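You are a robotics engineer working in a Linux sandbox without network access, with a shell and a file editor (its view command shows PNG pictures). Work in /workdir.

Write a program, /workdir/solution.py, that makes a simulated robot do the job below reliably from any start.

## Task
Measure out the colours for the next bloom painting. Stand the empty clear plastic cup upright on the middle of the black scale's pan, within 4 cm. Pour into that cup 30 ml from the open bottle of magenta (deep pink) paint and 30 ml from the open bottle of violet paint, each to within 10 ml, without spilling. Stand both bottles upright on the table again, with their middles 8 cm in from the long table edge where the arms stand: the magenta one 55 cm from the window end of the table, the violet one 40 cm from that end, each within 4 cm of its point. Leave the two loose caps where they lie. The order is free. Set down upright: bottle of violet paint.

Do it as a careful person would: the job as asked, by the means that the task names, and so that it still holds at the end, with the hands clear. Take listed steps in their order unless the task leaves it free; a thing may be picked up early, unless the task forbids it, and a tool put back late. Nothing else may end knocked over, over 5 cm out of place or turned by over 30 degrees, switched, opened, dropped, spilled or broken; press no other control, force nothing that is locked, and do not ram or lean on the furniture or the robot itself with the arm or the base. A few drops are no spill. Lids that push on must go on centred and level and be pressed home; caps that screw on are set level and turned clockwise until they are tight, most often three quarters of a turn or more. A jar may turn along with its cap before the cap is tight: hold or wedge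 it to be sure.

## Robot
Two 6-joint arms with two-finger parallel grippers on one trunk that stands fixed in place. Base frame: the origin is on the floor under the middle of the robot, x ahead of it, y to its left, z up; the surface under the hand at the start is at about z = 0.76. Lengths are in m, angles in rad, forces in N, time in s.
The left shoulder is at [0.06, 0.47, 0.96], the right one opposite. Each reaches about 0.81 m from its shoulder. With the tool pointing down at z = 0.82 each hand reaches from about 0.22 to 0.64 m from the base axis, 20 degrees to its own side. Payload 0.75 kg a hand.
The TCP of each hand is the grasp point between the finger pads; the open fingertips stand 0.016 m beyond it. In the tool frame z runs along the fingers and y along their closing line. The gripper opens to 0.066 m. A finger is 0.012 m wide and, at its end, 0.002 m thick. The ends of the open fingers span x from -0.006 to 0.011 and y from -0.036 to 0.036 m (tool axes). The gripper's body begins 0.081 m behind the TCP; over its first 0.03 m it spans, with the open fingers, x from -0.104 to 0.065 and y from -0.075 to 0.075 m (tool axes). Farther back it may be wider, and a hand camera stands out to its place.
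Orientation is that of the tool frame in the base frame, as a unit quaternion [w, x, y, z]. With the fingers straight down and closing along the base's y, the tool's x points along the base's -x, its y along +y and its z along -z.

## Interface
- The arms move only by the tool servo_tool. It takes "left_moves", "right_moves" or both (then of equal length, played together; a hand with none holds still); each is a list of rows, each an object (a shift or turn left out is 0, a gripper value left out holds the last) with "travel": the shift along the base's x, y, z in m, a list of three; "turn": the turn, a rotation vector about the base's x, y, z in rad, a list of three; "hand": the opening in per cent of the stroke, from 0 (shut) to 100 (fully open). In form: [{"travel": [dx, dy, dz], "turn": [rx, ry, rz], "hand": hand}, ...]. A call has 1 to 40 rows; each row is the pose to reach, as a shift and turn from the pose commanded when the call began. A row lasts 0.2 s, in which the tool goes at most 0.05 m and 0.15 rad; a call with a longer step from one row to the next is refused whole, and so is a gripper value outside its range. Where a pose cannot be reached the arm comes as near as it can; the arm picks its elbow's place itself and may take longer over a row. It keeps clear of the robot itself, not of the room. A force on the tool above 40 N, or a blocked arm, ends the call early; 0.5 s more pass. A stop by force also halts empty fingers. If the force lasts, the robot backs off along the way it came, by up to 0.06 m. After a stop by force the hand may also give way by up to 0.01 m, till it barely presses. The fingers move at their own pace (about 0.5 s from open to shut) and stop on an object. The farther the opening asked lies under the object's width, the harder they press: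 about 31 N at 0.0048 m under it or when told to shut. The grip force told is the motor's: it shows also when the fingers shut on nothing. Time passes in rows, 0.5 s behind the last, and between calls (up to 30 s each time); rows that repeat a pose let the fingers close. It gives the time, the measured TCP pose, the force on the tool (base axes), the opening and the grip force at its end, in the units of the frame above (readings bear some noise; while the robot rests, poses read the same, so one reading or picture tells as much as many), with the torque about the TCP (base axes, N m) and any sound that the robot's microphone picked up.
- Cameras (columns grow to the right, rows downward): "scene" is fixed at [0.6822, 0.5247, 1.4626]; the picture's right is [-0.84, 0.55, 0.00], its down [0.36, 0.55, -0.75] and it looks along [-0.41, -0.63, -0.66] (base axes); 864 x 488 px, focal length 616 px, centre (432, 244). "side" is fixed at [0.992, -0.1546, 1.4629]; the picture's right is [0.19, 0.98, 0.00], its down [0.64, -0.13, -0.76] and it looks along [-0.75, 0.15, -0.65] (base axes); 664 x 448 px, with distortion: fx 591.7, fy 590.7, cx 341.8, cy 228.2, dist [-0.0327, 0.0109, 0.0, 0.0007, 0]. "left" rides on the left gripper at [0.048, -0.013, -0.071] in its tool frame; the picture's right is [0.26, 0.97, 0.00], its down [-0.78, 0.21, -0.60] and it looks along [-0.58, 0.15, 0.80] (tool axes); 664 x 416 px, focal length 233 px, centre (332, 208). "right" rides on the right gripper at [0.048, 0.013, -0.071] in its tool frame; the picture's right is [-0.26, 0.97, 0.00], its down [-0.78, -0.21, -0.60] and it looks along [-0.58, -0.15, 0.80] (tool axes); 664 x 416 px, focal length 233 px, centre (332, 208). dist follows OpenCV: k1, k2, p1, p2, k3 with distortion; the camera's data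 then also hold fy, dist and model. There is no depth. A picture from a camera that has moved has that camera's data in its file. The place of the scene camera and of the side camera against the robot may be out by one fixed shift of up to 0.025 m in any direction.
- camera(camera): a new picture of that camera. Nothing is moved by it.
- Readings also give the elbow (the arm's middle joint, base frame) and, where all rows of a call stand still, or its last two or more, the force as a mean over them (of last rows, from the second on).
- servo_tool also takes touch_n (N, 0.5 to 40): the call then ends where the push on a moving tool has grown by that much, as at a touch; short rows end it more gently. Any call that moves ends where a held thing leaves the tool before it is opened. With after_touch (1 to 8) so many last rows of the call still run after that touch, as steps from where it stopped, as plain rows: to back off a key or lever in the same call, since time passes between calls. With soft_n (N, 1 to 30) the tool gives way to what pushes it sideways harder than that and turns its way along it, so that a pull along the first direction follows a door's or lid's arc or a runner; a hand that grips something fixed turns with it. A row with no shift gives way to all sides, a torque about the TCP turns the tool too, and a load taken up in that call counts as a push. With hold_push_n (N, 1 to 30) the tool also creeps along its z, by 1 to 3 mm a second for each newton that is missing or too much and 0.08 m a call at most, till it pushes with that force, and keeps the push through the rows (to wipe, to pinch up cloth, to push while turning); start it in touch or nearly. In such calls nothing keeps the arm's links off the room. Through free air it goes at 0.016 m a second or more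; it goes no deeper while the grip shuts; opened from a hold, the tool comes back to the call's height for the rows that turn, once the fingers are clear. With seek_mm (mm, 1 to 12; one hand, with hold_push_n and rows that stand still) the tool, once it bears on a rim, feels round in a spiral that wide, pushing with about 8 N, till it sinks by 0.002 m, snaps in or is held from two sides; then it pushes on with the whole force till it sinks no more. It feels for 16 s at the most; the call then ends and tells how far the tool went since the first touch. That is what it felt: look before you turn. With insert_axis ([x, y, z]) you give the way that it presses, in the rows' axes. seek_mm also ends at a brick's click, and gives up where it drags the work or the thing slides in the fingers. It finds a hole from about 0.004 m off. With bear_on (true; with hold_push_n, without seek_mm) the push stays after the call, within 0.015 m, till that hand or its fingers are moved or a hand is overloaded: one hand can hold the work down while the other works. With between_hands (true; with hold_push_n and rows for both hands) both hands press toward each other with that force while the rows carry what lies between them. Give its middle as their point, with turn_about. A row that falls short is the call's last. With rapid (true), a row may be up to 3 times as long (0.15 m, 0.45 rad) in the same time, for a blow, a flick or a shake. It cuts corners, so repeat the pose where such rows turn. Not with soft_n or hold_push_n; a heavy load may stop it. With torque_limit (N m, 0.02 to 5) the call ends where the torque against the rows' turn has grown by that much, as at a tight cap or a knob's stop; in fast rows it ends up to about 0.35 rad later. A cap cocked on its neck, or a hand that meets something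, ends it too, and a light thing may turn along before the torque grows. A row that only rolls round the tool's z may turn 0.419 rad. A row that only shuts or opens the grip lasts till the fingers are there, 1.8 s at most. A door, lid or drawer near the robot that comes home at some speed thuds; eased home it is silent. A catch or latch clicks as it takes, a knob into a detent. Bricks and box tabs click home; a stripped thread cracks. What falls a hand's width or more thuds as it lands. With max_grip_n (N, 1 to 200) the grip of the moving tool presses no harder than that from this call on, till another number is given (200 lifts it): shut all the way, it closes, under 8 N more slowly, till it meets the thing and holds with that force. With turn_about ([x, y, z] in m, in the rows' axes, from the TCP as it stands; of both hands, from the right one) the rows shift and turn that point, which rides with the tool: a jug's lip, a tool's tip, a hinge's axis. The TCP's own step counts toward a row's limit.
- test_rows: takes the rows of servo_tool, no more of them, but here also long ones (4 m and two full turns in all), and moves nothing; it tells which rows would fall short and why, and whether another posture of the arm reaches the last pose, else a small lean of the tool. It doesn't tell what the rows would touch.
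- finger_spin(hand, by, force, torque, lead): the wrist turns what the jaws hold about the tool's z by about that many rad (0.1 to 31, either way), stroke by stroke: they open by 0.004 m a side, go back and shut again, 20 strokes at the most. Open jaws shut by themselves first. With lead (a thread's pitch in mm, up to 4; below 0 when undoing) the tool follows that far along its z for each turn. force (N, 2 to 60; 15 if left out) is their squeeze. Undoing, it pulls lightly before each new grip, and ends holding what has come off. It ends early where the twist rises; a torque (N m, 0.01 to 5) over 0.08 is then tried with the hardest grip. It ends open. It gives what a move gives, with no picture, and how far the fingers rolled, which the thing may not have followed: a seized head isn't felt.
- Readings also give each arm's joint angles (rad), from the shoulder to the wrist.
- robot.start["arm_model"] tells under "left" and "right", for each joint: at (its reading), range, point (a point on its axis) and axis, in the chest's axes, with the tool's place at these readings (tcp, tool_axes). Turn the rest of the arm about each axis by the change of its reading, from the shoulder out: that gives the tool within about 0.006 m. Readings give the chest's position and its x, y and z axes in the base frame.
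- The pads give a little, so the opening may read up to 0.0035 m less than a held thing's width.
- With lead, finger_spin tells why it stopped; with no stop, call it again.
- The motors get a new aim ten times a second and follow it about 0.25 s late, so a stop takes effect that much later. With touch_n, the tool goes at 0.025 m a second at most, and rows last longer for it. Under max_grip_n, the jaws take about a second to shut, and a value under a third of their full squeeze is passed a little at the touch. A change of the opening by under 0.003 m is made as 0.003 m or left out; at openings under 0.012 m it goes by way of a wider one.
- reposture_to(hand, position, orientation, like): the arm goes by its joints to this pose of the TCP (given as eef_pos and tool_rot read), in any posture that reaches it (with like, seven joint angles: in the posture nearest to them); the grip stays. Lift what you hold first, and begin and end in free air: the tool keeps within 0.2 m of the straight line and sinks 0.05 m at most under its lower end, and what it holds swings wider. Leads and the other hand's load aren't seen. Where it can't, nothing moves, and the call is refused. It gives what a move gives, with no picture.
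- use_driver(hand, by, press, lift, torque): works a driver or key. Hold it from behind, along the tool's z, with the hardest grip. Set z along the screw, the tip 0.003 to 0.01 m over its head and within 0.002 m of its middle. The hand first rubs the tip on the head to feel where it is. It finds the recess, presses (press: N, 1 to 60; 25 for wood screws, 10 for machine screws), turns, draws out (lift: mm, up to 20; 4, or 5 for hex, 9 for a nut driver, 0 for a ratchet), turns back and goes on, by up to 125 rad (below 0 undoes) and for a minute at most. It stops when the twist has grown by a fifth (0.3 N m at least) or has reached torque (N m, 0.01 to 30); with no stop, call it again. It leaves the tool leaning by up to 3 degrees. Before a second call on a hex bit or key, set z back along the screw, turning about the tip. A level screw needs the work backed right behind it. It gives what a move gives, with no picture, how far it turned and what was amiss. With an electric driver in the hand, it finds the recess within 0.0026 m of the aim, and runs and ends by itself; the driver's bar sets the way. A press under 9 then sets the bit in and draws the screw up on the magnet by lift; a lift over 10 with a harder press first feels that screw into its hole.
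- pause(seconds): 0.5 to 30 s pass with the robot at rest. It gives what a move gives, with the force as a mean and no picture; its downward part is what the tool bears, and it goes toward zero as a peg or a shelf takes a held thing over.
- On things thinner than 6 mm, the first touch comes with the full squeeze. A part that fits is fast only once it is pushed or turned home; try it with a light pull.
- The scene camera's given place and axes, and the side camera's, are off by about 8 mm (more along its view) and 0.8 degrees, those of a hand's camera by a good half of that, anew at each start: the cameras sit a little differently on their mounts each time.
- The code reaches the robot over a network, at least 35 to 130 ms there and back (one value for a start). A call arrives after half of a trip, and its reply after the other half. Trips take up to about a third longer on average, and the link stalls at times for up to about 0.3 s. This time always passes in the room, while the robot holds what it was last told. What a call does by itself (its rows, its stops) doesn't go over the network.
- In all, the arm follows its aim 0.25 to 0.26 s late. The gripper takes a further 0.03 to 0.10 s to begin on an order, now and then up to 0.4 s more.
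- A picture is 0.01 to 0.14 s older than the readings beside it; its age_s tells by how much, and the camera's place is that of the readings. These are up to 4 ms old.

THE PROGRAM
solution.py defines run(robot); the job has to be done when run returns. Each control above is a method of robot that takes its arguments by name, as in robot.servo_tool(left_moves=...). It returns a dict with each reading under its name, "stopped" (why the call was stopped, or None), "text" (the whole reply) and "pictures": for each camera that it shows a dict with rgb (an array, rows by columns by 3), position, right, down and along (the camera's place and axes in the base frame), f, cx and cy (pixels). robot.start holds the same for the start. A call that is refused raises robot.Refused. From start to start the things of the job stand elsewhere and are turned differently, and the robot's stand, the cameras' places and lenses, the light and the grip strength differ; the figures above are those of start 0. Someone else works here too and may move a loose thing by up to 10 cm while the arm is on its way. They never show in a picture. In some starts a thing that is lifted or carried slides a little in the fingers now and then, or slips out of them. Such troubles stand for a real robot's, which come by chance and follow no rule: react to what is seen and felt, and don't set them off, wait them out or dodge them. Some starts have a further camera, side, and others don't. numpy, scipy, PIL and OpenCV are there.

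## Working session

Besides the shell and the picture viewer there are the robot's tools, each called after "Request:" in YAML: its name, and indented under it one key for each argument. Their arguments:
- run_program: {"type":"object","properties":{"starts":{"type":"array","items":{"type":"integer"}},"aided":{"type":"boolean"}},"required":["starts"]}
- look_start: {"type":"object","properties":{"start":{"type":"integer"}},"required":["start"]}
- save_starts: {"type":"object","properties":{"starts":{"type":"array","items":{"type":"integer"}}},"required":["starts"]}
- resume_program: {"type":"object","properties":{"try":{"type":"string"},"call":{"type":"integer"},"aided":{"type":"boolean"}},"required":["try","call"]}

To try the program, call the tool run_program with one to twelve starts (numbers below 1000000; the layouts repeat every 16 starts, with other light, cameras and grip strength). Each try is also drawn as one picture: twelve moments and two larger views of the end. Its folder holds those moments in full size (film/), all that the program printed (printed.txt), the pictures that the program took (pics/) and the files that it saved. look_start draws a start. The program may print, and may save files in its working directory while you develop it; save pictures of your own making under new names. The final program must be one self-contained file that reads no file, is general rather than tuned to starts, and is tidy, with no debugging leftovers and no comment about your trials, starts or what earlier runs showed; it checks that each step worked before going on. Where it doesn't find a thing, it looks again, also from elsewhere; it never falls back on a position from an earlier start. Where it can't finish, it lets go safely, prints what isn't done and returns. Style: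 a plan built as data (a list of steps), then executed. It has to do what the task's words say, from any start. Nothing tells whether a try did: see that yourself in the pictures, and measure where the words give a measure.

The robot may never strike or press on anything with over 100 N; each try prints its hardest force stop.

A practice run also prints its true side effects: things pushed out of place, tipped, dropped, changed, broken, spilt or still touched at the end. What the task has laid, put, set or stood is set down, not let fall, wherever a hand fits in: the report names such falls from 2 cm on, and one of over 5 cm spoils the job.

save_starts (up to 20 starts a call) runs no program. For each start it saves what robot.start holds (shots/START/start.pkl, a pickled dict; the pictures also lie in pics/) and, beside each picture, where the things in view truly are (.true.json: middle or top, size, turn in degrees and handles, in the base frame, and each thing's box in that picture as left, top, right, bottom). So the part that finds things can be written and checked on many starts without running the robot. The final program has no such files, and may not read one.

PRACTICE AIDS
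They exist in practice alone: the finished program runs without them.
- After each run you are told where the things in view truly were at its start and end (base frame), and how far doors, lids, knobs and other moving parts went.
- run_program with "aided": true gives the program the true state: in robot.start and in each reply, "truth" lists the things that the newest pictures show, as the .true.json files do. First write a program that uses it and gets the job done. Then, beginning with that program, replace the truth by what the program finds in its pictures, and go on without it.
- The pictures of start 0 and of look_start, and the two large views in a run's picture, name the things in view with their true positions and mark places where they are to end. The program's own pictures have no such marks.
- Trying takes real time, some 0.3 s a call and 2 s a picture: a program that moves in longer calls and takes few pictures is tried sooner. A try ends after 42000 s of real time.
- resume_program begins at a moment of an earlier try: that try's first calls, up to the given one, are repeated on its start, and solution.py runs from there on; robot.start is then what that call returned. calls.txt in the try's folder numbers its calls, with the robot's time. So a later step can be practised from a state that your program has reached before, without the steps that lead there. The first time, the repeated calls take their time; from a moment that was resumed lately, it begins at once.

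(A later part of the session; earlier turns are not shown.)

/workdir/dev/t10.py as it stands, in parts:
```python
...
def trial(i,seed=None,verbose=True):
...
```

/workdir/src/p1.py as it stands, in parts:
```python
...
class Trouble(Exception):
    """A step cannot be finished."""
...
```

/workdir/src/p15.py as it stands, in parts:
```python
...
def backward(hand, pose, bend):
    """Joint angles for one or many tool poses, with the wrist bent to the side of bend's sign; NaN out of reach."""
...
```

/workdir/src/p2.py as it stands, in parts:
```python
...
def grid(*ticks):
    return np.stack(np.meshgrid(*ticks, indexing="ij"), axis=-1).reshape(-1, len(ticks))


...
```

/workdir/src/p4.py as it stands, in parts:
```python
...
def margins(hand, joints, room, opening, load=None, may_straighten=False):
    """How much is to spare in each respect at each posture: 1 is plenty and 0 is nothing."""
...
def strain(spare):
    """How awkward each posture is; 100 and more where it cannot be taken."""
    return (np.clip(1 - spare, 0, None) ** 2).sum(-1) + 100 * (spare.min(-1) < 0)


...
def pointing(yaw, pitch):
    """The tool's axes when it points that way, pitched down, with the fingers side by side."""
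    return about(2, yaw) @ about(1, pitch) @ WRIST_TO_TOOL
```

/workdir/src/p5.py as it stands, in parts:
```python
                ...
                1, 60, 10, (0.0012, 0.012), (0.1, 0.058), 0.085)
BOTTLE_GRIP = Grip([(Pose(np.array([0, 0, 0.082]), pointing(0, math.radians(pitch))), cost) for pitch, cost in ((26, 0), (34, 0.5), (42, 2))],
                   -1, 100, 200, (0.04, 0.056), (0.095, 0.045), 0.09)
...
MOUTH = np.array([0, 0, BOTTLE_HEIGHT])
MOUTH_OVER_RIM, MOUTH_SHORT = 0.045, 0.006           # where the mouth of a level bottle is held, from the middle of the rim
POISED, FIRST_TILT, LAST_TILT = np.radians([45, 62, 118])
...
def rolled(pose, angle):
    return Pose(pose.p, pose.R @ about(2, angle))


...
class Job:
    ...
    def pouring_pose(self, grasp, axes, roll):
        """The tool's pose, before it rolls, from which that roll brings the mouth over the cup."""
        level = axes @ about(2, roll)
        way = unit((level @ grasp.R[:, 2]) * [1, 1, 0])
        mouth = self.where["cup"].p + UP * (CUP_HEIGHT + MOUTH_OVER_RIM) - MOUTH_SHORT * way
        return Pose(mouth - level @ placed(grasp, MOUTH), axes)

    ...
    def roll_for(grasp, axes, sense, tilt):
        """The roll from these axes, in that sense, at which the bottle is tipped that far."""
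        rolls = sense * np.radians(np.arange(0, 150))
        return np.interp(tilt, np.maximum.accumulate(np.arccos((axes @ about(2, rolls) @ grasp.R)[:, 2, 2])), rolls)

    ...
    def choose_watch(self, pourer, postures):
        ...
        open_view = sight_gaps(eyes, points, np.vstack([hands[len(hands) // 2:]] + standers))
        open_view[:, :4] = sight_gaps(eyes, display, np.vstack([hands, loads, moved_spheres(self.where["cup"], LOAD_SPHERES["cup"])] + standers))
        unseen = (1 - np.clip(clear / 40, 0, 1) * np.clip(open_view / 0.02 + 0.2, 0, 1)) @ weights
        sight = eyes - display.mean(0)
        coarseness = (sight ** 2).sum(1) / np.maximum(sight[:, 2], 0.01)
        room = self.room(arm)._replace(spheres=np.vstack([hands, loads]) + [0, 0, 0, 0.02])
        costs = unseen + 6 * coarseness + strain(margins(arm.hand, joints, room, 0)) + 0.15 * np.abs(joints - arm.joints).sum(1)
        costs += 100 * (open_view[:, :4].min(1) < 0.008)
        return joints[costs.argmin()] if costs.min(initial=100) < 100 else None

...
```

```bash
cd /workdir; export OMP_NUM_THREADS=1 OPENBLAS_NUM_THREADS=1; cat > dev/t11.py <<'E'
exec(open('/workdir/dev/t10.py').read().split("if __name__")[0])
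import inspect
ocw=Job.choose_watch
def cp(self,arm):
    room, choices = self.room(arm, floor=LOW_THINGS)._replace(spheres=np.zeros((0, 4))), []
    print('grasp',arm.grasp, 'cup',self.where['cup'].p)
    for yaw, pitch, sense in grid(SPINS, np.radians([0, 10]), [-1, 1]):
        axes = pointing(yaw, pitch)
        rolls = self.roll_for(arm.grasp, axes, sense, np.array([POISED, FIRST_TILT, math.pi / 2, LAST_TILT]))
        joints = backward(arm.hand, rolled(self.pouring_pose(arm.grasp, axes, rolls[2]), rolls), -1)
        m=margins(arm.hand, joints, room, arm.opening)
        if np.isfinite(joints).all(): print(round(np.degrees(yaw)),round(np.degrees(pitch)),sense,np.degrees(rolls).round(),joints[0].round(2),joints[3,5].round(2),strain(m).round(1),m.min(0).argmin(),m.shape)
    raise Trouble('x')
Job.choose_pour=cp
trial(0)
E
python3 dev/t11.py
```

```text
grasp Pose(p=array([ 0.074, -0.   ,  0.036]), R=array([[-0.219, -0.38 , -0.899],
       [-0.866,  0.5  , -0.   ],
       [ 0.449,  0.778, -0.438]])) cup [0.37  0.07  0.778]
0 0 -1.0 [ -38.  -59.  -90. -121.] [ 1.28  0.91  1.4   1.37 -1.36 -1.48] -2.93 [104.8 105.4   2.3 102.3] 6 (4, 31)
0 10 -1.0 [ -45.  -64.  -95. -128.] [ 1.27  0.84  1.41  1.52 -1.23 -1.69] 3.13 [103.4 103.6   1.2 103. ] 27 (4, 31)
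7 0 -1.0 [ -38.  -59.  -90. -121.] [ 1.25  0.87  1.49  1.24 -1.26 -1.39] -2.85 [104.6 105.3   2.2 101.8] 6 (4, 31)
7 0 1.0 [ 38.  59.  90. 121.] [ 1.34  1.36  0.45  1.48 -1.22 -0.65] 0.8 [109.1 109.8 106.7 106. ] 23 (4, 31)
7 10 -1.0 [ -45.  -64.  -95. -128.] [ 1.24  0.79  1.5   1.39 -1.11 -1.62] -3.08 [103.4 103.6   1.2 102.4] 27 (4, 31)
7 10 1.0 [ 45.  64.  95. 128.] [ 1.34  1.28  0.49  1.68 -1.18 -0.65] 0.81 [106.6 106.9 104.5 104. ] 23 (4, 31)
15 0 -1.0 [ -38.  -59.  -90. -121.] [ 1.21  0.84  1.57  1.08 -1.17 -1.3 ] -2.75 [104.5 105.2   2.1 101.5] 6 (4, 31)
15 0 1.0 [ 38.  59.  90. 121.] [ 1.34  1.18  0.81  1.35 -1.13 -0.43] 1.02 [106.1 106.7 103.6 103. ] 2 (4, 31)
15 10 -1.0 [ -45.  -64.  -95. -128.] [ 1.2   0.76  1.58  1.24 -1.   -1.54] -3.0 [103.4 103.6   1.2 101.8] 6 (4, 31)
15 10 1.0 [ 45.  64.  95. 128.] [ 1.34  1.12  0.83  1.56 -1.05 -0.46] 0.99 [104.2 104.4   2.    1.6] 2 (4, 31)
22 0 -1.0 [ -38.  -59.  -90. -121.] [ 1.16  0.81  1.63  0.91 -1.09 -1.2 ] -2.65 [104.5 105.1   2.  101.4] 6 (4, 31)
22 0 1.0 [ 38.  59.  90. 121.] [ 1.33  1.08  1.03  1.21 -1.04 -0.27] 1.19 [105.4 106.    2.9 102.2] 2 (4, 31)
22 10 -1.0 [ -45.  -64.  -95. -128.] [ 1.16  0.73  1.63  1.06 -0.9  -1.45] -2.9 [103.4 103.6   1.2   1.3] 6 (4, 31)
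22 10 1.0 [ 45.  64.  95. 128.] [ 1.33  1.02  1.04  1.43 -0.93 -0.32] 1.13 [103.6 103.9   1.4   1. ] 2 (4, 31)
30 0 -1.0 [ -38.  -59.  -90. -121.] [ 1.11  0.8   1.66  0.71 -1.02 -1.09] -2.54 [104.5 105.1   2.  101.4] 6 (4, 31)
30 0 1.0 [ 38.  59.  90. 121.] [ 1.32  1.01  1.19  1.05 -0.97 -0.11] 1.34 [105.  105.7   2.6 101.9] 2 (4, 31)
30 10 -1.0 [ -45.  -64.  -95. -128.] [ 1.11  0.72  1.67  0.85 -0.81 -1.33] -2.79 [103.4 103.6   1.2   0.9] 6 (4, 31)
30 10 1.0 [ 45.  64.  95. 128.] [ 1.31  0.94  1.2   1.26 -0.83 -0.18] 1.28 [103.4 103.7   1.2   0.8] 2 (4, 31)
38 0 -1.0 [ -38.  -59.  -90. -121.] [ 1.06  0.79  1.68  0.5  -0.96 -0.97] -2.43 [104.5 105.1   2.  101.4] 6 (4, 31)
38 0 1.0 [ 38.  59.  90. 121.] [ 1.3   0.94  1.33  0.86 -0.91  0.05] 1.5 [104.8 105.5   2.4 101.7] 2 (4, 31)
38 10 -1.0 [ -45.  -64.  -95. -128.] [ 1.06  0.71  1.68  0.62 -0.73 -1.19] -2.65 [103.4 103.6   1.2   0.8] 6 (4, 31)
38 10 1.0 [ 45.  64.  95. 128.] [ 1.29  0.87  1.33  1.06 -0.74 -0.02] 1.44 [103.4 103.6   1.2   0.8] 2 (4, 31)
45 0 -1.0 [ -38.  -59.  -90. -121.] [ 1.01  0.79  1.67  0.28 -0.91 -0.84] -2.3 [104.5 105.1   2.  101.4] 6 (4, 31)
45 0 1.0 [ 38.  59.  90. 121.] [ 1.27  0.89  1.44  0.65 -0.88  0.21] 1.67 [104.7 105.3   2.3 101.6] 2 (4, 31)
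45 10 -1.0 [ -45.  -64.  -95. -128.] [ 1.01  0.71  1.67  0.36 -0.67 -1.02] -2.48 [103.4 103.6   1.2   0.8] 6 (4, 31)
45 10 1.0 [ 45.  64.  95. 128.] [ 1.27  0.82  1.44  0.82 -0.67  0.17] 1.63 [103.4 103.6   1.2   0.8] 2 (4, 31)
53 0 -1.0 [ -38.  -59.  -90. -121.] [ 0.96  0.8   1.65  0.05 -0.88 -0.7 ] -2.15 [104.5 105.1   2.  101.4] 6 (4, 31)
53 0 1.0 [ 38.  59.  90. 121.] [ 1.23  0.86  1.53  0.43 -0.86  0.38] 1.83 [104.6 105.2   2.1 101.5] 2 (4, 31)
53 10 -1.0 [ -45.  -64.  -95. -128.] [ 0.96  0.73  1.65  0.07 -0.63 -0.83] -2.28 [103.4 103.6   1.2   0.8] 6 (4, 31)
53 10 1.0 [ 45.  64.  95. 128.] [ 1.23  0.78  1.53  0.55 -0.63  0.38] 1.83 [103.4 103.6   1.2   0.8] 2 (4, 31)
60 0 -1.0 [ -38.  -59.  -90. -121.] [ 0.91  0.82  1.6  -0.18 -0.86 -0.55] -2.0 [104.5 105.1   2.  101.4] 6 (4, 31)
60 0 1.0 [ 38.  59.  90. 121.] [ 1.19  0.83  1.6   0.19 -0.86  0.54] 1.99 [104.5 105.1   2.  101.4] 2 (4, 31)
60 10 -1.0 [ -45.  -64.  -95. -128.] [ 0.91  0.75  1.6  -0.24 -0.61 -0.61] -2.07 [103.4 103.6   1.2   0.8] 6 (4, 31)
60 10 1.0 [ 45.  64.  95. 128.] [ 1.19  0.75  1.6   0.25 -0.61  0.6 ] 2.06 [103.4 103.6   1.2   0.8] 2 (4, 31)
68 0 -1.0 [ -38.  -59.  -90. -121.] [ 0.87  0.85  1.53 -0.42 -0.86 -0.38] -1.84 [104.5 105.1   2.  101.4] 6 (4, 31)
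68 0 1.0 [ 38.  59.  90. 121.] [ 1.14  0.8   1.64 -0.04 -0.88  0.69] 2.15 [104.5 105.1   2.  101.4] 2 (4, 31)
68 10 -1.0 [ -45.  -64.  -95. -128.] [ 0.87  0.78  1.53 -0.53 -0.63 -0.39] -1.84 [103.4 103.6   1.2   0.8] 6 (4, 31)
68 10 1.0 [ 45.  64.  95. 128.] [ 1.14  0.73  1.65 -0.06 -0.63  0.82] 2.27 [103.4 103.6   1.2   0.8] 2 (4, 31)
75 0 -1.0 [ -38.  -59.  -90. -121.] [ 0.83  0.89  1.44 -0.64 -0.87 -0.22] -1.67 [104.5 105.1   2.  101.4] 6 (4, 31)
75 0 1.0 [ 38.  59.  90. 121.] [ 1.09  0.79  1.67 -0.27 -0.91  0.84] 2.29 [104.5 105.1   2.  101.4] 2 (4, 31)
75 10 -1.0 [ -45.  -64.  -95. -128.] [ 0.83  0.82  1.44 -0.81 -0.67 -0.18] -1.63 [103.4 103.6   1.2   0.8] 6 (4, 31)
75 10 1.0 [ 45.  64.  95. 128.] [ 1.09  0.71  1.67 -0.35 -0.67  1.01] 2.47 [103.4 103.6   1.2   0.8] 2 (4, 31)
82 0 -1.0 [ -38.  -59.  -90. -121.] [ 0.8   0.94  1.33 -0.85 -0.91 -0.05] -1.51 [104.6 105.2   2.1 101.4] 6 (4, 31)
82 0 1.0 [ 38.  59.  90. 121.] [ 1.04  0.79  1.68 -0.5  -0.96  0.97] 2.42 [104.5 105.1   2.  101.4] 2 (4, 31)
82 10 -1.0 [ -45.  -64.  -95. -128.] [ 0.81  0.87  1.34 -1.05 -0.73  0.01] -1.45 [103.4 103.6   1.2   0.8] 6 (4, 31)
82 10 1.0 [ 45.  64.  95. 128.] [ 1.04  0.71  1.68 -0.61 -0.73  1.18] 2.64 [103.4 103.6   1.2   0.8] 2 (4, 31)
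90 0 -1.0 [ -38.  -59.  -90. -121.] [ 0.78  1.    1.2  -1.04 -0.97  0.11] -1.35 [104.7 105.3   2.3 101.6] 6 (4, 31)
90 0 1.0 [ 38.  59.  90. 121.] [ 0.99  0.8   1.66 -0.7  -1.02  1.09] 2.54 [104.5 105.1   2.  101.4] 2 (4, 31)
90 10 -1.0 [ -45.  -64.  -95. -128.] [ 0.79  0.93  1.2  -1.25 -0.82  0.17] -1.28 [103.4 103.7   1.2   0.8] 6 (4, 31)
90 10 1.0 [ 45.  64.  95. 128.] [ 0.99  0.72  1.67 -0.84 -0.81  1.33] 2.78 [103.4 103.6   1.2   0.9] 2 (4, 31)
98 0 -1.0 [ -38.  -59.  -90. -121.] [ 0.77  1.08  1.03 -1.21 -1.04  0.26] -1.19 [105.  105.6   2.6 101.9] 6 (4, 31)
98 0 1.0 [ 38.  59.  90. 121.] [ 0.94  0.81  1.63 -0.9  -1.09  1.19] 2.65 [104.5 105.1   2.  101.4] 2 (4, 31)
98 10 -1.0 [ -45.  -64.  -95. -128.] [ 0.77  1.01  1.04 -1.42 -0.92  0.32] -1.14 [103.6 103.9   1.4   1. ] 6 (4, 31)
98 10 1.0 [ 45.  64.  95. 128.] [ 0.94  0.73  1.63 -1.05 -0.9   1.44] 2.9 [103.4 103.6   1.2   1.2] 2 (4, 31)
105 0 -1.0 [ -38.  -59.  -90. -121.] [ 0.76  1.18  0.82 -1.35 -1.12  0.43] -1.03 [105.7 106.3 103.3 102.6] 6 (4, 31)
105 0 1.0 [ 38.  59.  90. 121.] [ 0.89  0.83  1.57 -1.07 -1.17  1.29] 2.75 [104.5 105.1   2.  101.4] 2 (4, 31)
105 10 -1.0 [ -45.  -64.  -95. -128.] [ 0.76  1.11  0.84 -1.56 -1.04  0.46] -1.0 [104.1 104.4   2.    1.5] 6 (4, 31)
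105 10 1.0 [ 45.  64.  95. 128.] [ 0.9   0.76  1.58 -1.23 -1.    1.54] 3.0 [103.4 103.6   1.2 101.8] 2 (4, 31)
112 0 -1.0 [ -38.  -59.  -90. -121.] [ 0.76  1.35  0.47 -1.48 -1.22  0.64] -0.81 [108.5 109.2 106.1 105.4] 23 (4, 31)
112 0 1.0 [ 38.  59.  90. 121.] [ 0.85  0.87  1.5  -1.23 -1.26  1.39] 2.84 [104.5 105.1   2.  101.6] 2 (4, 31)
112 10 -1.0 [ -45.  -64.  -95. -128.] [ 0.76  1.27  0.51 -1.67 -1.18  0.64] -0.82 [106.4 106.7 104.2 103.8] 23 (4, 31)
112 10 1.0 [ 45.  64.  95. 128.] [ 0.86  0.79  1.51 -1.39 -1.11  1.62] 3.08 [103.4 103.6   1.2 102.4] 27 (4, 31)
120 0 1.0 [ 38.  59.  90. 121.] [ 0.82  0.91  1.4  -1.37 -1.35  1.47] 2.93 [104.5 105.1   2.1 102. ] 2 (4, 31)
120 10 1.0 [ 45.  64.  95. 128.] [ 0.83  0.84  1.41 -1.52 -1.23  1.69] -3.14 [103.4 103.6   1.2 103. ] 27 (4, 31)
128 0 1.0 [ 38.  59.  90. 121.] [ 0.79  0.96  1.28 -1.48 -1.46  1.56] 3.01 [104.6 105.2   2.2 102.6] 2 (4, 31)
128 10 1.0 [ 45.  64.  95. 128.] [ 0.8   0.89  1.3  -1.63 -1.35  1.75] -3.07 [103.4 103.6   1.2 102.4] 27 (4, 31)
135 0 1.0 [ 38.  59.  90. 121.] [ 0.77  1.03  1.14 -1.58 -1.58  1.64] 3.09 [104.9 105.6   2.5 103.6] 2 (4, 31)
135 10 1.0 [ 45.  64.  95. 128.] [ 0.78  0.96  1.16 -1.72 -1.48  1.81] -3.01 [103.5 103.7   1.3 102. ] 2 (4, 31)
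142 0 1.0 [ 38.  59.  90. 121.] [ 0.76  1.12  0.96 -1.65 -1.71  1.73] -3.1 [106.1 106.7   3.6 104.8] 2 (4, 31)
142 10 1.0 [ 45.  64.  95. 128.] [ 0.77  1.04  0.98 -1.79 -1.62  1.88] -2.95 [104.  104.3   1.9   2.2] 2 (4, 31)
150 0 1.0 [ 38.  59.  90. 121.] [ 0.76  1.23  0.71 -1.68 -1.84  1.85] -2.98 [108.8 109.5 106.4 106.6] 2 (4, 31)
150 10 1.0 [ 45.  64.  95. 128.] [ 0.76  1.15  0.76 -1.83 -1.78  1.96] -2.87 [106.1 106.4 104.2 103.9] 2 (4, 31)
158 10 1.0 [ 45.  64.  95. 128.] [ 0.76  1.39  0.27 -1.8  -1.96  2.18] -2.65 [114.1 114.4 113.5 111.5] 23 (4, 31)
330 0 -1.0 [ -38.  -59.  -90. -121.] [ 1.34  1.24  0.7   1.68 -1.85 -1.85] 2.97 [109.3 110.  106.9 107.1] 6 (4, 31)
330 10 -1.0 [ -45.  -64.  -95. -128.] [ 1.34  1.16  0.75  1.84 -1.78 -1.96] 2.86 [106.3 106.5 104.3 104. ] 6 (4, 31)
338 0 -1.0 [ -38.  -59.  -90. -121.] [ 1.34  1.12  0.95  1.65 -1.71 -1.73] 3.09 [106.5 107.1   4.  105.2] 6 (4, 31)
338 10 -1.0 [ -45.  -64.  -95. -128.] [ 1.33  1.04  0.98  1.79 -1.63 -1.88] 2.95 [104.1 104.3   2.    2.2] 6 (4, 31)
345 0 -1.0 [ -38.  -59.  -90. -121.] [ 1.33  1.03  1.13  1.58 -1.58 -1.64] -3.1 [105.3 105.9   2.9 104. ] 6 (4, 31)
345 10 -1.0 [ -45.  -64.  -95. -128.] [ 1.32  0.96  1.15  1.73 -1.49 -1.81] 3.01 [103.5 103.7   1.3 102. ] 6 (4, 31)
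352 0 -1.0 [ -38.  -59.  -90. -121.] [ 1.31  0.97  1.28  1.49 -1.47 -1.56] -3.01 [104.9 105.5   2.5 103. ] 6 (4, 31)
352 10 -1.0 [ -45.  -64.  -95. -128.] [ 1.3   0.89  1.29  1.64 -1.36 -1.75] 3.07 [103.4 103.6   1.2 102.4] 27 (4, 31)
0 None FAIL x pick cup left q [ 0.68  0.74  0.97 -0.14  1.42 -0.08] yaw 45 pitch 82 pour violet
```

View /workdir/start0/pics/000_scene.png

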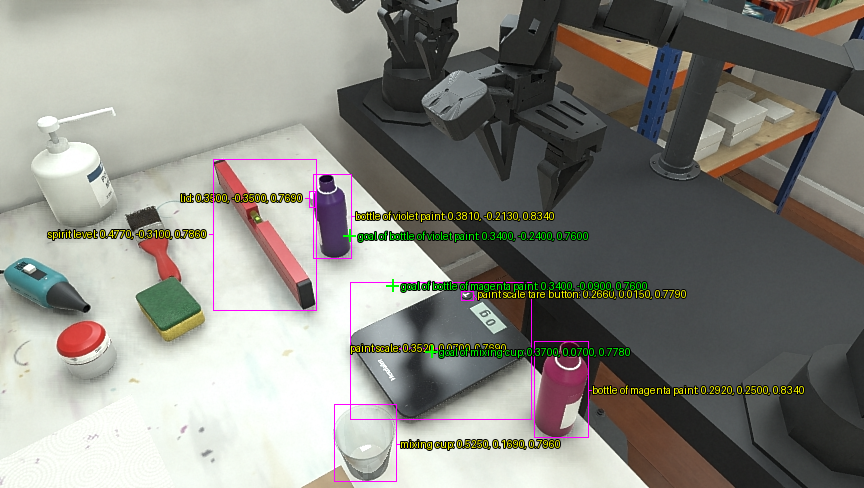

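```bash
cd /workdir; python3 - <<'E'
import json,glob
th={}
for f in glob.glob('shots/0/pics/*.true.json'):
    for t in json.load(open(f))['things']: th[t['name']]=t
for n,t in th.items(): print({k:v for k,v in t.items() if k!='box'})
for i in range(16):
    th={}
    for k in range(i,40,16):
      for f in glob.glob(f'shots/{k}/pics/*.true.json'):
        for t in json.load(open(f))['things']: th[t['name']]=t
    print(i,[(n[-14:],[round(x,2) for x in t.get('centre',t.get('top'))[:2]],t.get('turn_deg',t.get('turn'))) for n,t in th.items() if 'level' in n or 'violet paint' in n and 'bottle of' in n or 'scale' in n and 'paint' in n])
E
ls runs/006_start0/pics | head -100 | tr '\n' ' '; cat dev/mont.py
```

```text
{'name': 'mixing cup', 'centre': [0.525, 0.169, 0.796], 'size': [0.073, 0.071, 0.071], 'yaw': 78.0, 'tilt': 0, 'foot_top_z': [0.76, 0.831]}
{'name': 'paint scale pan', 'top': [0.37, 0.07, 0.778], 'size': [0.146, 0.14], 'yaw': -90.0}
{'name': 'bottle of magenta paint', 'centre': [0.292, 0.25, 0.834], 'size': [0.052, 0.052, 0.148], 'yaw': -90.0, 'tilt': 0, 'foot_top_z': [0.76, 0.908]}
{'name': 'front of the table', 'top': [0.39, -0.17, 0.76], 'size': [0.4, 0.2], 'yaw': -90.0}
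{'name': 'bottle of violet paint', 'centre': [0.381, -0.213, 0.834], 'size': [0.052, 0.052, 0.148], 'yaw': -14.0, 'tilt': 0, 'foot_top_z': [0.76, 0.908]}
{'name': 'paint scale', 'centre': [0.352, 0.07, 0.769], 'size': [0.17, 0.22, 0.018], 'yaw': -90.0, 'tilt': 0, 'foot_top_z': [0.76, 0.778]}
{'name': 'paint scale tare button', 'centre': [0.266, 0.015, 0.779], 'handles': [[0.266, 0.015, 0.781]], 'moves': 'slides', 'axis': [0.0, 0.0, -1.0], 'now': -0.0, 'shut_open': [0.0, 0.002]}
{'name': 'lid', 'centre': [0.35, -0.35, 0.769], 'size': [0.03, 0.03, 0.018], 'yaw': -90.0, 'tilt': 0, 'foot_top_z': [0.76, 0.778]}
{'name': 'spirit level', 'centre': [0.477, -0.31, 0.786], 'size': [0.4, 0.022, 0.052], 'yaw': -90.0, 'tilt': 0, 'foot_top_z': [0.76, 0.812]}
0 [('aint scale pan', [0.37, 0.07], None), ('f violet paint', [0.38, -0.21], None), ('paint scale', [0.35, 0.07], None), ('le tare button', [0.27, 0.01], None), ('spirit level', [0.48, -0.31], None)]
1 [('aint scale pan', [0.43, 0.11], None), ('f violet paint', [0.45, -0.07], None), ('le tare button', [0.32, 0.05], None), ('paint scale', [0.41, 0.11], None), ('spirit level', [0.54, -0.27], None)]
2 [('aint scale pan', [0.41, 0.07], None), ('f violet paint', [0.43, -0.18], None), ('le tare button', [0.3, 0.01], None), ('paint scale', [0.39, 0.07], None), ('spirit level', [0.51, -0.31], None)]
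3 [('aint scale pan', [0.43, 0.1], None), ('f violet paint', [0.41, -0.13], None), ('le tare button', [0.32, 0.05], None), ('paint scale', [0.41, 0.1], None), ('spirit level', [0.54, -0.28], None)]
4 [('aint scale pan', [0.33, 0.07], None), ('f violet paint', [0.37, -0.23], None), ('paint scale', [0.32, 0.07], None), ('le tare button', [0.23, 0.01], None), ('spirit level', [0.44, -0.31], None)]
5 [('aint scale pan', [0.47, 0.07], None), ('f violet paint', [0.42, -0.16], None), ('paint scale', [0.45, 0.07], None), ('le tare button', [0.36, 0.01], None), ('spirit level', [0.57, -0.31], None)]
6 [('aint scale pan', [0.43, 0.1], None), ('f violet paint', [0.47, -0.22], None), ('le tare button', [0.32, 0.05], None), ('paint scale', [0.41, 0.1], None), ('spirit level', [0.54, -0.28], None)]
7 [('aint scale pan', [0.43, 0.13], None), ('f violet paint', [0.41, -0.14], None), ('le tare button', [0.32, 0.07], None), ('paint scale', [0.41, 0.13], None), ('spirit level', [0.54, -0.25], None)]
8 [('aint scale pan', [0.43, 0.11], None), ('f violet paint', [0.46, -0.13], None), ('le tare button', [0.32, 0.06], None), ('paint scale', [0.41, 0.11], None), ('spirit level', [0.54, -0.27], None)]
9 [('aint scale pan', [0.43, 0.11], None), ('f violet paint', [0.45, -0.17], None), ('le tare button', [0.32, 0.06], None), ('paint scale', [0.41, 0.11], None), ('spirit level', [0.54, -0.27], None)]
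10 [('aint scale pan', [0.43, 0.11], None), ('f violet paint', [0.44, -0.1], None), ('le tare button', [0.32, 0.05], None), ('paint scale', [0.41, 0.11], None), ('spirit level', [0.54, -0.27], None)]
11 [('aint scale pan', [0.43, 0.11], None), ('f violet paint', [0.44, -0.19], None), ('le tare button', [0.32, 0.06], None), ('paint scale', [0.41, 0.11], None), ('spirit level', [0.54, -0.27], None)]
12 [('aint scale pan', [0.46, 0.07], None), ('f violet paint', [0.44, -0.1], None), ('le tare button', [0.36, 0.01], None), ('paint scale', [0.45, 0.07], None), ('spirit level', [0.57, -0.31], None)]
13 [('aint scale pan', [0.39, 0.07], None), ('f violet paint', [0.38, -0.17], None), ('le tare button', [0.28, 0.01], None), ('paint scale', [0.37, 0.07], None), ('spirit level', [0.49, -0.31], None)]
14 [('aint scale pan', [0.43, 0.1], None), ('f violet paint', [0.4, -0.18], None), ('le tare button', [0.32, 0.05], None), ('paint scale', [0.41, 0.1], None), ('spirit level', [0.54, -0.28], None)]
15 [('aint scale pan', [0.43, 0.04], None), ('f violet paint', [0.37, -0.17], None), ('le tare button', [0.32, -0.02], None), ('paint scale', [0.41, 0.04], None), ('spirit level', [0.54, -0.34], None)]
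035_left.json 035_left.png 036_scene.json 036_scene.png 038_right.json 038_right.png 039_scene.json 039_scene.png 043_left.json 043_left.png 045_left.json 045_left.png 047_left.json 047_left.png 049_left.json 049_left.png 052_left.json 052_left.png 054_left.json 054_left.png 056_left.json 056_left.png 058_left.json 058_left.png 061_left.json 061_left.png 063_left.json 063_left.png 065_left.json 065_left.png 067_left.json 067_left.png 070_left.json 070_left.png 072_left.json 072_left.png 074_left.json 074_left.png 075_right.json 075_right.png 076_scene.json 076_scene.png 077_side.json 077_side.png 079_left.json 079_left.png 081_left.json 081_left.png 083_left.json 083_left.png 086_left.json 086_left.png 088_left.json 088_left.png 090_left.json 090_left.png 092_left.json 092_left.png 095_left.json 095_left.png 097_left.json 097_left.png 098_right.json 098_right.png 099_scene.json 099_scene.png 100_side.json 100_side.png 102_left.json 102_left.png 104_left.json 104_left.png 106_left.json 106_left.png 109_left.json 109_left.png 111_left.json 111_left.png 113_left.json 113_left.png 114_scene.json 114_scene.png import cv2,sys,numpy as np
def mont(files,cols,out,w=640,labels=None):
    ims=[]
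    for k,f in enumerate(files):
        im=cv2.imread(f) if isinstance(f,str) else f
        if im is None: im=np.zeros((360,640,3),np.uint8)
        im=cv2.resize(im,(w,int(w*im.shape[0]/im.shape[1])),interpolation=cv2.INTER_AREA if im.shape[1]>w else cv2.INTER_CUBIC)
        t=labels[k] if labels else (f[-28:] if isinstance(f,str) else str(k))
        cv2.putText(im,t,(4,14),0,0.45,(0,0,0),3);cv2.putText(im,t,(4,14),0,0.45,(0,255,255),1)
        ims.append(im)
    h=max(i.shape[0] for i in ims)
    ims=[np.pad(i,((0,h-i.shape[0]),(0,0),(0,0))) for i in ims]
    while len(ims)%cols: ims.append(np.zeros_like(ims[0]))
    cv2.imwrite(out,np.vstack([np.hstack(ims[r:r+cols]) for r in range(0,len(ims),cols)]))
if __name__=='__main__':
    mont(sys.argv[4:],int(sys.argv[2]),sys.argv[1],int(sys.argv[3]))
```

```bash
cd /workdir; P=runs/006_start0/pics; python3 dev/mont.py dev/m1.png 2 760 $P/099_scene.png $P/100_side.png $P/098_right.png $P/106_left.png; cat dev/e3.py | tail -60
```

```text
def run(robot):
    g=Rig2(robot)
    try: body(g)
    finally: g.save()
def T(g,n): t=g.truth[n]; print('      TRUE',n,t['centre'],t['tilt'],t['foot_top_z'],{k:v for k,v in t.items() if k not in('name','centre','tilt','foot_top_z','size','yaw')}); return np.array(t['centre'])
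def body(g):
    V='bottle of violet paint'
    g.sag['right']=np.array([0,.01,.02,0,0.01,0])
    g.line('left',[0.23,0.12,0.90],aim(D(-90),D(75)),what='observe'); g.cam('left'); g.cam('scene')
    cup=T(g,'mixing cup'); b=T(g,V)
    p,R=g.pose('right'); ct=R.T@(b-p); bt=R.T@UP; print('centre in tool',ct,bt)
    mouth=ct+0.074*bt
    yaw=D(45); phi=math.asin(-R[2,2]); a=np.array([math.cos(yaw),math.sin(yaw),0]); d=np.array([-a[1],a[0],0])
    R0=aim(yaw,phi); off=np.array([-0.004,0.004,0.018])
    def pose(th):
        Rr=rv(-a*th)@R0
        h=np.interp(th,[0,D(45),D(60),D(80),D(90)],[0.11,0.08,0.062,0.047,0.042])
        back=np.interp(th,[0,D(50)],[0.1,0.008])
        m=np.array([cup[0],cup[1],0.849+h])-d*back+off
        return m-Rr@mouth,Rr
    g.line('right',*pose(0),what='carry'); g.cam('right'); g.cam('scene'); T(g,V)
    g.poses('right',[pose(D(t)) for t in np.arange(2,72,3)],what='55'); 
    for th in [72,76,80,84,86,88,90,92,94,96,98]:
        g.poses('right',[pose(D(th-1)),pose(D(th))],what=str(th)); g.cam('left',str(th)); c=T(g,V)
        p,R=g.pose('right'); ax=R@bt; tt=D(g.truth[V]['tilt']); hz=np.array([ax[0],ax[1],0]); hz/=np.linalg.norm(hz)
        m=c+0.074*(hz*math.sin(tt)+UP*math.cos(tt)); print('     read tilt',round(math.degrees(math.acos(ax[2])),1),g.truth[V]['tilt'],'mouth-cup',((m-cup)*1e3).round(), 'model-true',((p+R@mouth-m)*1e3).round())
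        if th<=84: off[:2]+=0.7*(cup-d*0.008-m)[:2]
        if th>=84:
          for k in range(2):
            g.note(g.robot.pause(seconds=1.0),'pause'); g.cam('left',str(th)+'b')
        if th in(90,96): g.cam('right'); g.cam('scene'); g.cam('side')
    for k in range(2):
        g.note(g.robot.pause(seconds=1.5),'pause'); g.cam('left',str(th)+'c')
    g.poses('right',[pose(D(t)) for t in np.arange(93,60,-5)],what='back'); g.cam('left','end'); g.cam('scene')
    print(g.log[-1]['truth'][0])
```

View /workdir/dev/m1.png

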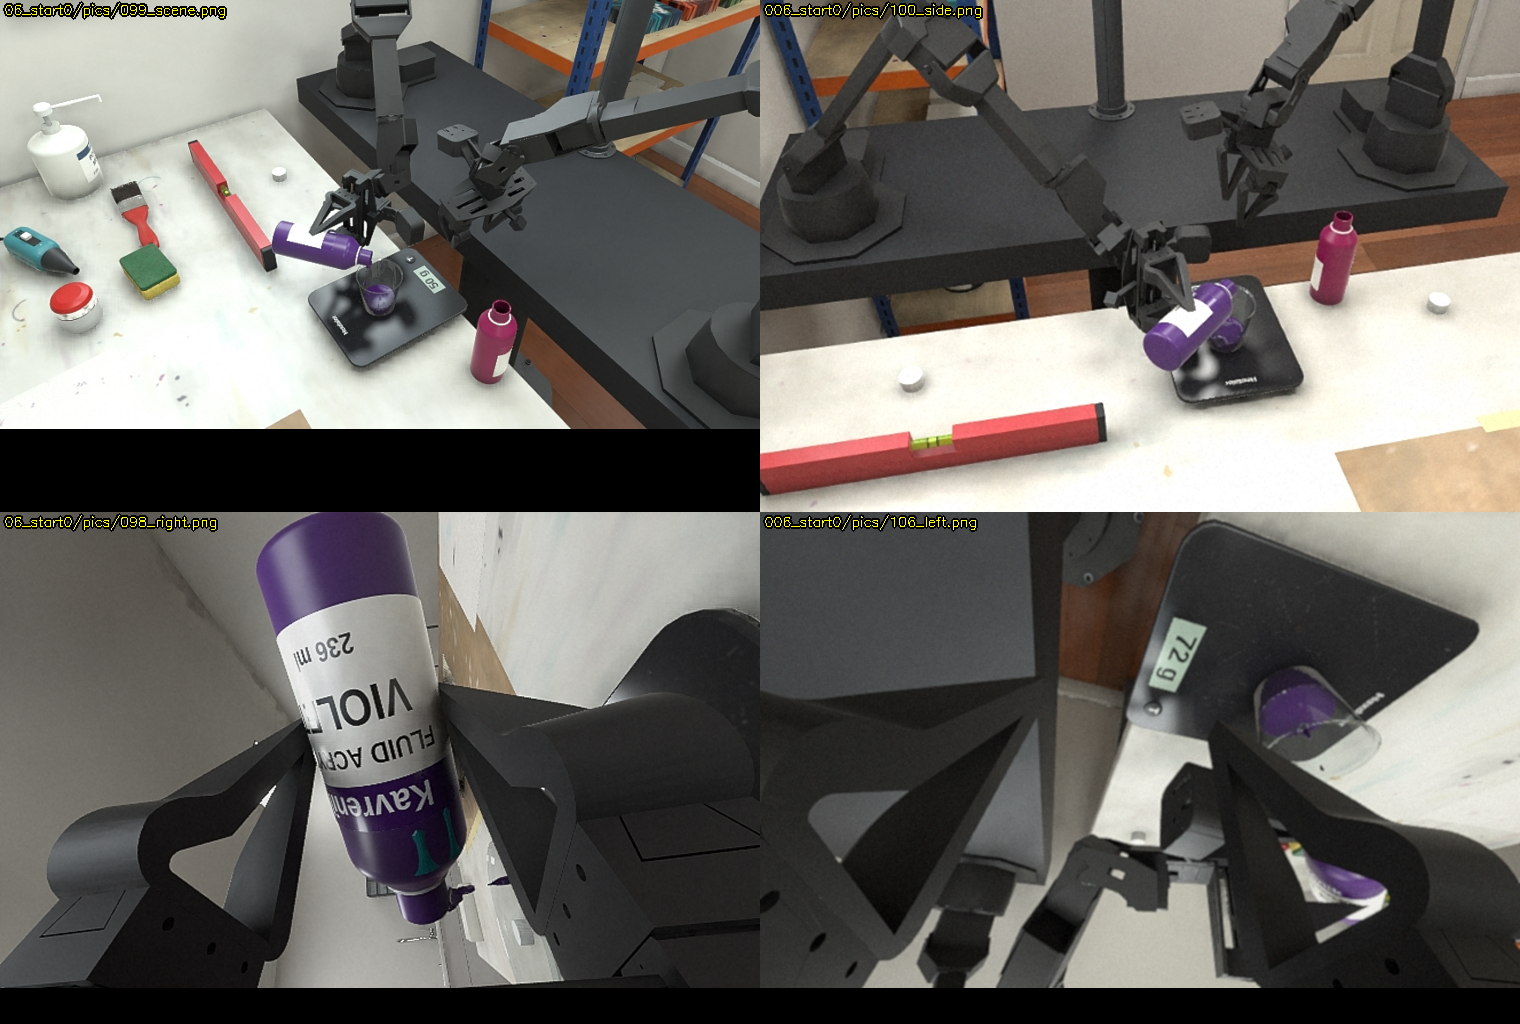

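```bash
cd /workdir; export OMP_NUM_THREADS=1 OPENBLAS_NUM_THREADS=1; sed -i 's/np.array(\[0, 0, 0.082\])/np.array([0, 0, 0.07])/; s/MOUTH_OVER_RIM, MOUTH_SHORT = 0.045, 0.006/MOUTH_OVER_RIM, MOUTH_SHORT = 0.055, 0.006/' src/p5.py; python3 dev/t11.py | sed -n '1,4p;25,45p'; python3 dev/t10.py v 0 1 2 4 5 15
```

```text
grasp Pose(p=array([0.063, 0.   , 0.031]), R=array([[-0.219, -0.38 , -0.899],
       [-0.866,  0.5  ,  0.   ],
       [ 0.449,  0.778, -0.438]])) cup [0.37  0.07  0.778]
0 0 -1.0 [ -38.  -59.  -90. -121.] [ 1.26  0.87  1.45  1.36 -1.35 -1.46] -2.92 [  2.3   2.6   0.7 102. ] 12 (4, 31)
45 0 1.0 [ 38.  59.  90. 121.] [ 1.28  0.9   1.39  0.69 -0.84  0.16] 1.62 [  2.4   2.6   0.8 101.4] 12 (4, 31)
45 10 -1.0 [ -45.  -64.  -95. -128.] [ 0.98  0.7   1.66  0.33 -0.64 -1.01] -2.47 [1.3 1.4 0.2 0.7] 12 (4, 31)
45 10 1.0 [ 45.  64.  95. 128.] [ 1.28  0.83  1.39  0.89 -0.65  0.1 ] 1.55 [1.3 1.4 0.2 0.7] 12 (4, 31)
53 0 -1.0 [ -38.  -59.  -90. -121.] [ 0.93  0.79  1.63  0.02 -0.85 -0.68] -2.13 [  2.3   2.5   0.7 101.4] 12 (4, 31)
53 0 1.0 [ 38.  59.  90. 121.] [ 1.25  0.85  1.49  0.46 -0.82  0.34] 1.79 [  2.3   2.6   0.7 101.4] 12 (4, 31)
53 10 -1.0 [ -45.  -64.  -95. -128.] [ 0.93  0.71  1.62  0.03 -0.59 -0.8 ] -2.26 [1.3 1.4 0.2 0.7] 12 (4, 31)
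53 10 1.0 [ 45.  64.  95. 128.] [ 1.25  0.78  1.49  0.61 -0.6   0.32] 1.77 [1.3 1.4 0.2 0.7] 12 (4, 31)
60 0 -1.0 [ -38.  -59.  -90. -121.] [ 0.89  0.81  1.57 -0.22 -0.83 -0.52] -1.97 [  2.3   2.5   0.7 101.4] 12 (4, 31)
60 0 1.0 [ 38.  59.  90. 121.] [ 1.21  0.82  1.57  0.23 -0.83  0.51] 1.97 [  2.3   2.5   0.7 101.4] 12 (4, 31)
60 10 -1.0 [ -45.  -64.  -95. -128.] [ 0.89  0.74  1.57 -0.29 -0.58 -0.56] -2.02 [1.3 1.4 0.2 0.7] 12 (4, 31)
60 10 1.0 [ 45.  64.  95. 128.] [ 1.21  0.74  1.56  0.3  -0.58  0.55] 2.01 [1.3 1.4 0.2 0.7] 12 (4, 31)
68 0 -1.0 [ -38.  -59.  -90. -121.] [ 0.85  0.85  1.49 -0.46 -0.82 -0.34] -1.8 [  2.3   2.5   0.7 101.4] 12 (4, 31)
68 0 1.0 [ 38.  59.  90. 121.] [ 1.17  0.79  1.63 -0.01 -0.85  0.67] 2.13 [  2.3   2.5   0.7 101.4] 12 (4, 31)
68 10 -1.0 [ -45.  -64.  -95. -128.] [ 0.85  0.78  1.49 -0.6  -0.6  -0.33] -1.78 [1.3 1.4 0.2 0.7] 12 (4, 31)
68 10 1.0 [ 45.  64.  95. 128.] [ 1.17  0.72  1.62 -0.02 -0.59  0.79] 2.25 [1.3 1.4 0.2 0.7] 12 (4, 31)
75 0 -1.0 [ -38.  -59.  -90. -121.] [ 0.82  0.89  1.39 -0.68 -0.84 -0.17] -1.62 [  2.3   2.6   0.7 101.4] 12 (4, 31)
75 0 1.0 [ 38.  59.  90. 121.] [ 1.12  0.77  1.66 -0.25 -0.88  0.82] 2.28 [  2.3   2.5   0.7 101.4] 12 (4, 31)
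75 10 -1.0 [ -45.  -64.  -95. -128.] [ 0.82  0.83  1.39 -0.88 -0.65 -0.1 ] -1.56 [1.3 1.4 0.2 0.7] 12 (4, 31)
75 10 1.0 [ 45.  64.  95. 128.] [ 1.12  0.7   1.66 -0.32 -0.63  1.  ] 2.46 [1.3 1.4 0.2 0.7] 12 (4, 31)
82 0 -1.0 [ -38.  -59.  -90. -121.] [ 0.79  0.95  1.27 -0.9  -0.88  0.  ] -1.45 [  2.4   2.6   0.8 101.4] 12 (4, 31)
82 0 1.0 [ 38.  59.  90. 121.] [ 1.07  0.77  1.68 -0.47 -0.93  0.96] 2.41 [  2.3   2.5   0.7 101.4] 12 (4, 31)
0 1.6 
  pick cup left q [ 0.68  0.74  0.97 -0.14  1.42 -0.08] yaw 45 pitch 82
     set cup q [ 1.03  0.63  1.41 -0.16  1.09 -0.08] yaw 22 min margin 1.31
  pick violet right q [ 0.41  0.07  2.46 -0.99 -0.69  0.56] yaw 60 pitch 26
     pour q [ 0.8   0.88  1.27 -1.12 -0.72 -0.25] yaw 82 sense -1.0 watch [-0.09  0.18  0.22] [ 0.4 -0.4  2.4  0.9  1.   0.9]
     set violet q [ 0.29  0.4   2.58 -0.96 -1.02  0.15] yaw 68 min margin 1.14
  pick magenta left q [ 0.24 -0.08  2.68 -1.39 -0.93  0.61] yaw -75 pitch 26
     pour q [ 0.56  0.76  1.52 -1.42 -1.14 -0.25] yaw -98 sense 1.0 watch [-0.09 -0.17  0.19] [ 0.8 -0.   2.1  0.8  0.6  1.2]
     set magenta q [ 1.27  0.8   1.55  1.21 -0.59 -0.84] yaw -38 min margin 0.90
1 1.5 
  pick cup left q [ 0.72  0.11  2.   -0.16  1.01 -0.11] yaw 37 pitch 82
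     set cup q [ 0.89  0.66  1.35 -0.15  1.11 -0.09] yaw 30 min margin 0.95
  pick violet right q [ 0.63  0.41  1.91 -1.16 -0.53  0.84] yaw 67 pitch 26
     pour q [ 0.97  0.85  1.33  0.66 -0.53 -1.64] yaw 38 sense -1.0 watch [-0.12  0.05  0.17] [ 0.7  0.1  1.9  0.4  1.  -1.2]
     set violet q [ 1.05  0.39  2.61  0.84 -1.02 -0.12] yaw 15 min margin 0.76
  pick magenta left q [-0.22  0.09  2.45 -1.5  -0.96  0.69] yaw -53 pitch 26
     pour q [ 0.43  0.85  1.34 -1.54 -1.23 -0.14] yaw -97 sense 1.0 watch [-0.09 -0.17  0.19] [0.8 0.2 1.8 0.8 0.7 1.3]
     set magenta q [ 0.94  0.8   1.54 -1.23 -0.6   0.85] yaw -90 min margin 1.00
2 1.3 
  pick cup left q [ 0.71  0.38  1.59 -0.15  1.16 -0.01] yaw 45 pitch 82
     set cup q [ 0.97  0.73  1.23 -0.15  1.18 -0.02] yaw 30 min margin 1.31
  pick violet right q [ 0.34  0.29  2.11 -1.46 -0.84  0.84] yaw 75 pitch 26
     pour q [ 0.77  0.9   1.23 -1.03 -0.63 -0.28] yaw 75 sense -1.0 watch [-0.09  0.18  0.22] [ 0.3 -0.2  2.2  0.9  1.   0.9]
     set violet q [ 0.25  0.39  2.61 -1.26 -1.07  0.15] yaw 83 min margin 0.81
  pick magenta left q [ 0.16  0.13  2.38 -2.02 -1.34  0.63] yaw -112 pitch 26
     pour q [ 0.52  0.85  1.34 -1.49 -1.16 -0.14] yaw -98 sense 1.0 watch [-0.09 -0.17  0.19] [0.7 0.  2.  0.8 0.7 1.2]
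     set magenta q [ 0.98  0.77  1.61 -1.26 -0.67  0.82] yaw -97 min margin 1.02
4 None FAIL there is no way to pour the magenta and watch the scale pick cup left q [0.47 0.4  1.56 0.15 1.17 0.02] yaw -113 pitch 82 pour magenta
5 1.3 
  pick cup left q [ 0.57  0.44  1.5  -0.14  1.14 -0.43] yaw 30 pitch 82
     set cup q [ 0.87  0.8   1.09 -0.14  1.19 -0.39] yaw 15 min margin 1.20
  pick violet right q [ 0.5   0.22  2.24 -0.97 -0.6   0.62] yaw 60 pitch 26
     pour q [ 0.72  0.99  1.05 -1.06 -0.52 -0.2 ] yaw 68 sense -1.0 watch [0.05 0.18 0.19] [0.1 0.4 1.8 1.4 1.  0.5]
     set violet q [ 0.29  0.4   2.58 -0.96 -1.02  0.15] yaw 67 min margin 1.14
  pick magenta left q [ 0.49  0.08  2.46 -1.45 -0.93  0.68] yaw -90 pitch 26
     pour q [ 0.47  0.87  1.3  -1.36 -0.98 -0.15] yaw -83 sense 1.0 watch [-0.09 -0.17  0.19] [0.6 0.2 1.8 0.8 0.8 1.1]
     set magenta q [ 0.94  0.8   1.54 -1.23 -0.6   0.85] yaw -90 min margin 1.00
15 1.4 
  pick cup left q [0.25 0.3  1.72 0.15 1.07 0.31] yaw -83 pitch 82
     set cup q [0.77 0.81 1.08 0.14 1.21 0.33] yaw -112 min margin 1.19
  pick violet right q [ 0.53  0.13  2.38 -1.04 -0.68  0.6 ] yaw 68 pitch 26
     pour q [ 0.7   0.89  1.27 -1.09 -0.69 -0.26] yaw 75 sense -1.0 watch [-0.09  0.18  0.22] [ 0.4 -0.2  2.2  0.9  0.9  0.9]
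     set violet q [ 0.29  0.4   2.58 -0.96 -1.02  0.15] yaw 68 min margin 1.14
  pick magenta left q [ 1.04  0.08  2.46  1.53 -0.98 -0.69] yaw 7 pitch 26
     pour q [ 0.94  0.58  1.92  0.88 -0.93 -1.6 ] yaw -15 sense 1.0 watch [ 0.02 -0.14  0.19] [ 0.5  0.6  1.   0.7  1.5 -2.1]
     set magenta q [ 1.28  0.82  1.49  1.27 -0.59 -0.9 ] yaw -38 min margin 0.95
```

```bash
cd /workdir; export OMP_NUM_THREADS=1 OPENBLAS_NUM_THREADS=1; sed -i 's/grid(SPINS, np.radians(\[0, 10\]), \[-1, 1\])/grid(SPINS, np.radians([10, 17]), [-1, 1])/' src/p5.py
cat > dev/t11.py <<'E'
exec(open('/workdir/dev/t10.py').read().split("if __name__")[0])
src=open('/workdir/src/p5.py').read()
src=src.replace("        return joints[costs.argmin()] if","        print(pourer.load,postures[2].round(2),'fair',len(fair),'open',(open_view[:, :4].min(1) >= 0.008).sum(),'free',(strain(margins(arm.hand, joints, room, 0))<100).sum(),costs.min().round(1), unseen[costs.argmin()].round(1), coarseness[costs.argmin()].round(2))\n        return joints[costs.argmin()] if")
exec(src)
for i in map(int,sys.argv[1:]): trial(i)
E
python3 dev/t11.py 4 15 0
```

```text
violet [ 0.84  0.84  1.27 -1.39 -0.71 -0.64] fair 1797 open 1583 free 1269 4.1 1.0 0.43
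magenta [ 0.67  0.86  1.22 -1.82 -1.41 -0.7 ] fair 1419 open 1135 free 852 4.1 1.0 0.44
4 1.6 
  pick cup left q [0.47 0.4  1.56 0.15 1.17 0.02] yaw -113 pitch 82
     set cup q [ 0.85  0.58  1.5   0.16  1.06 -0.02] yaw -135 min margin 1.31
  pick violet right q [ 0.25  0.11  2.4  -1.44 -0.91  0.7 ] yaw 75 pitch 26
     pour q [ 0.84  0.84  1.27 -1.39 -0.71 -0.08] yaw 90 sense -1.0 watch [-0.09  0.18  0.22] [ 0.4 -0.5  2.5  0.8  0.9  1. ]
     set violet q [ 0.25  0.39  2.61 -1.26 -1.07  0.15] yaw 82 min margin 0.81
  pick magenta left q [-0.07  0.21  2.13 -2.21 -1.37  0.76] yaw -105 pitch 34
     pour q [ 0.67  0.86  1.22 -1.82 -1.41 -0.09] yaw -128 sense 1.0 watch [-0.19 -0.05  0.31] [ 1.4  0.3  1.1 -0.   1.4  0. ]
     set magenta q [ 0.91  1.03  0.96 -2.09 -1.25  1.28] yaw -135 min margin 0.44
violet [ 0.71  0.86  1.24 -1.32 -0.59 -0.65] fair 1477 open 1429 free 1197 4.2 0.5 0.5
magenta [ 0.82  0.53  1.9   0.51 -0.61 -2.06] fair 1222 open 1199 free 1006 4.7 1.8 0.41
15 1.6 
  pick cup left q [0.25 0.3  1.72 0.15 1.07 0.31] yaw -83 pitch 82
     set cup q [0.77 0.81 1.08 0.14 1.21 0.33] yaw -112 min margin 1.19
  pick violet right q [ 0.53  0.13  2.38 -1.04 -0.68  0.6 ] yaw 68 pitch 26
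     pour q [ 0.71  0.86  1.24 -1.32 -0.59 -0.09] yaw 75 sense -1.0 watch [0.05 0.18 0.19] [0.2 0.3 1.9 1.5 0.9 0.5]
     set violet q [ 0.24  0.41  2.51 -1.18 -1.02  0.22] yaw 75 min margin 1.14
  pick magenta left q [ 1.04  0.08  2.46  1.53 -0.98 -0.69] yaw 7 pitch 26
     pour q [ 0.82  0.53  1.9   0.51 -0.61 -1.5 ] yaw -30 sense 1.0 watch [-0.2  -0.09  0.23] [ 1.2  0.1  1.7  0.1  1.1 -0.6]
     set magenta q [ 1.28  0.82  1.49  1.27 -0.59 -0.9 ] yaw -38 min margin 0.95
violet [ 0.81  0.85  1.24 -1.34 -0.62 -0.64] fair 1855 open 1652 free 1379 4.1 1.3 0.38
magenta [ 0.57  0.66  1.63 -1.42 -0.95 -0.83] fair 1354 open 1308 free 1030 4.0 1.1 0.42
0 1.6 
  pick cup left q [ 0.68  0.74  0.97 -0.14  1.42 -0.08] yaw 45 pitch 82
     set cup q [ 1.03  0.63  1.41 -0.16  1.09 -0.08] yaw 22 min margin 1.31
  pick violet right q [ 0.41  0.07  2.46 -0.99 -0.69  0.56] yaw 60 pitch 26
     pour q [ 0.81  0.85  1.24 -1.34 -0.62 -0.08] yaw 82 sense -1.0 watch [0.02 0.12 0.2 ] [ 0.5 -0.1  2.1  0.8  0.5  1.4]
     set violet q [ 0.24  0.41  2.51 -1.18 -1.02  0.22] yaw 75 min margin 1.14
  pick magenta left q [ 0.24 -0.08  2.68 -1.39 -0.93  0.61] yaw -75 pitch 26
     pour q [ 0.57  0.66  1.63 -1.42 -0.95 -0.27] yaw -90 sense 1.0 watch [-0.03 -0.16  0.23] [0.7 0.3 1.5 0.7 1.3 1.3]
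     set magenta q [ 1.27  0.8   1.55  1.21 -0.59 -0.84] yaw -38 min margin 0.90
```

```bash
cd /workdir; export OMP_NUM_THREADS=1 OPENBLAS_NUM_THREADS=1; python3 dev/t10.py q $(seq 0 15); (python3 dev/t10.py r 0 64 & python3 dev/t10.py r 64 128; wait)
```

```text
(no output)
```

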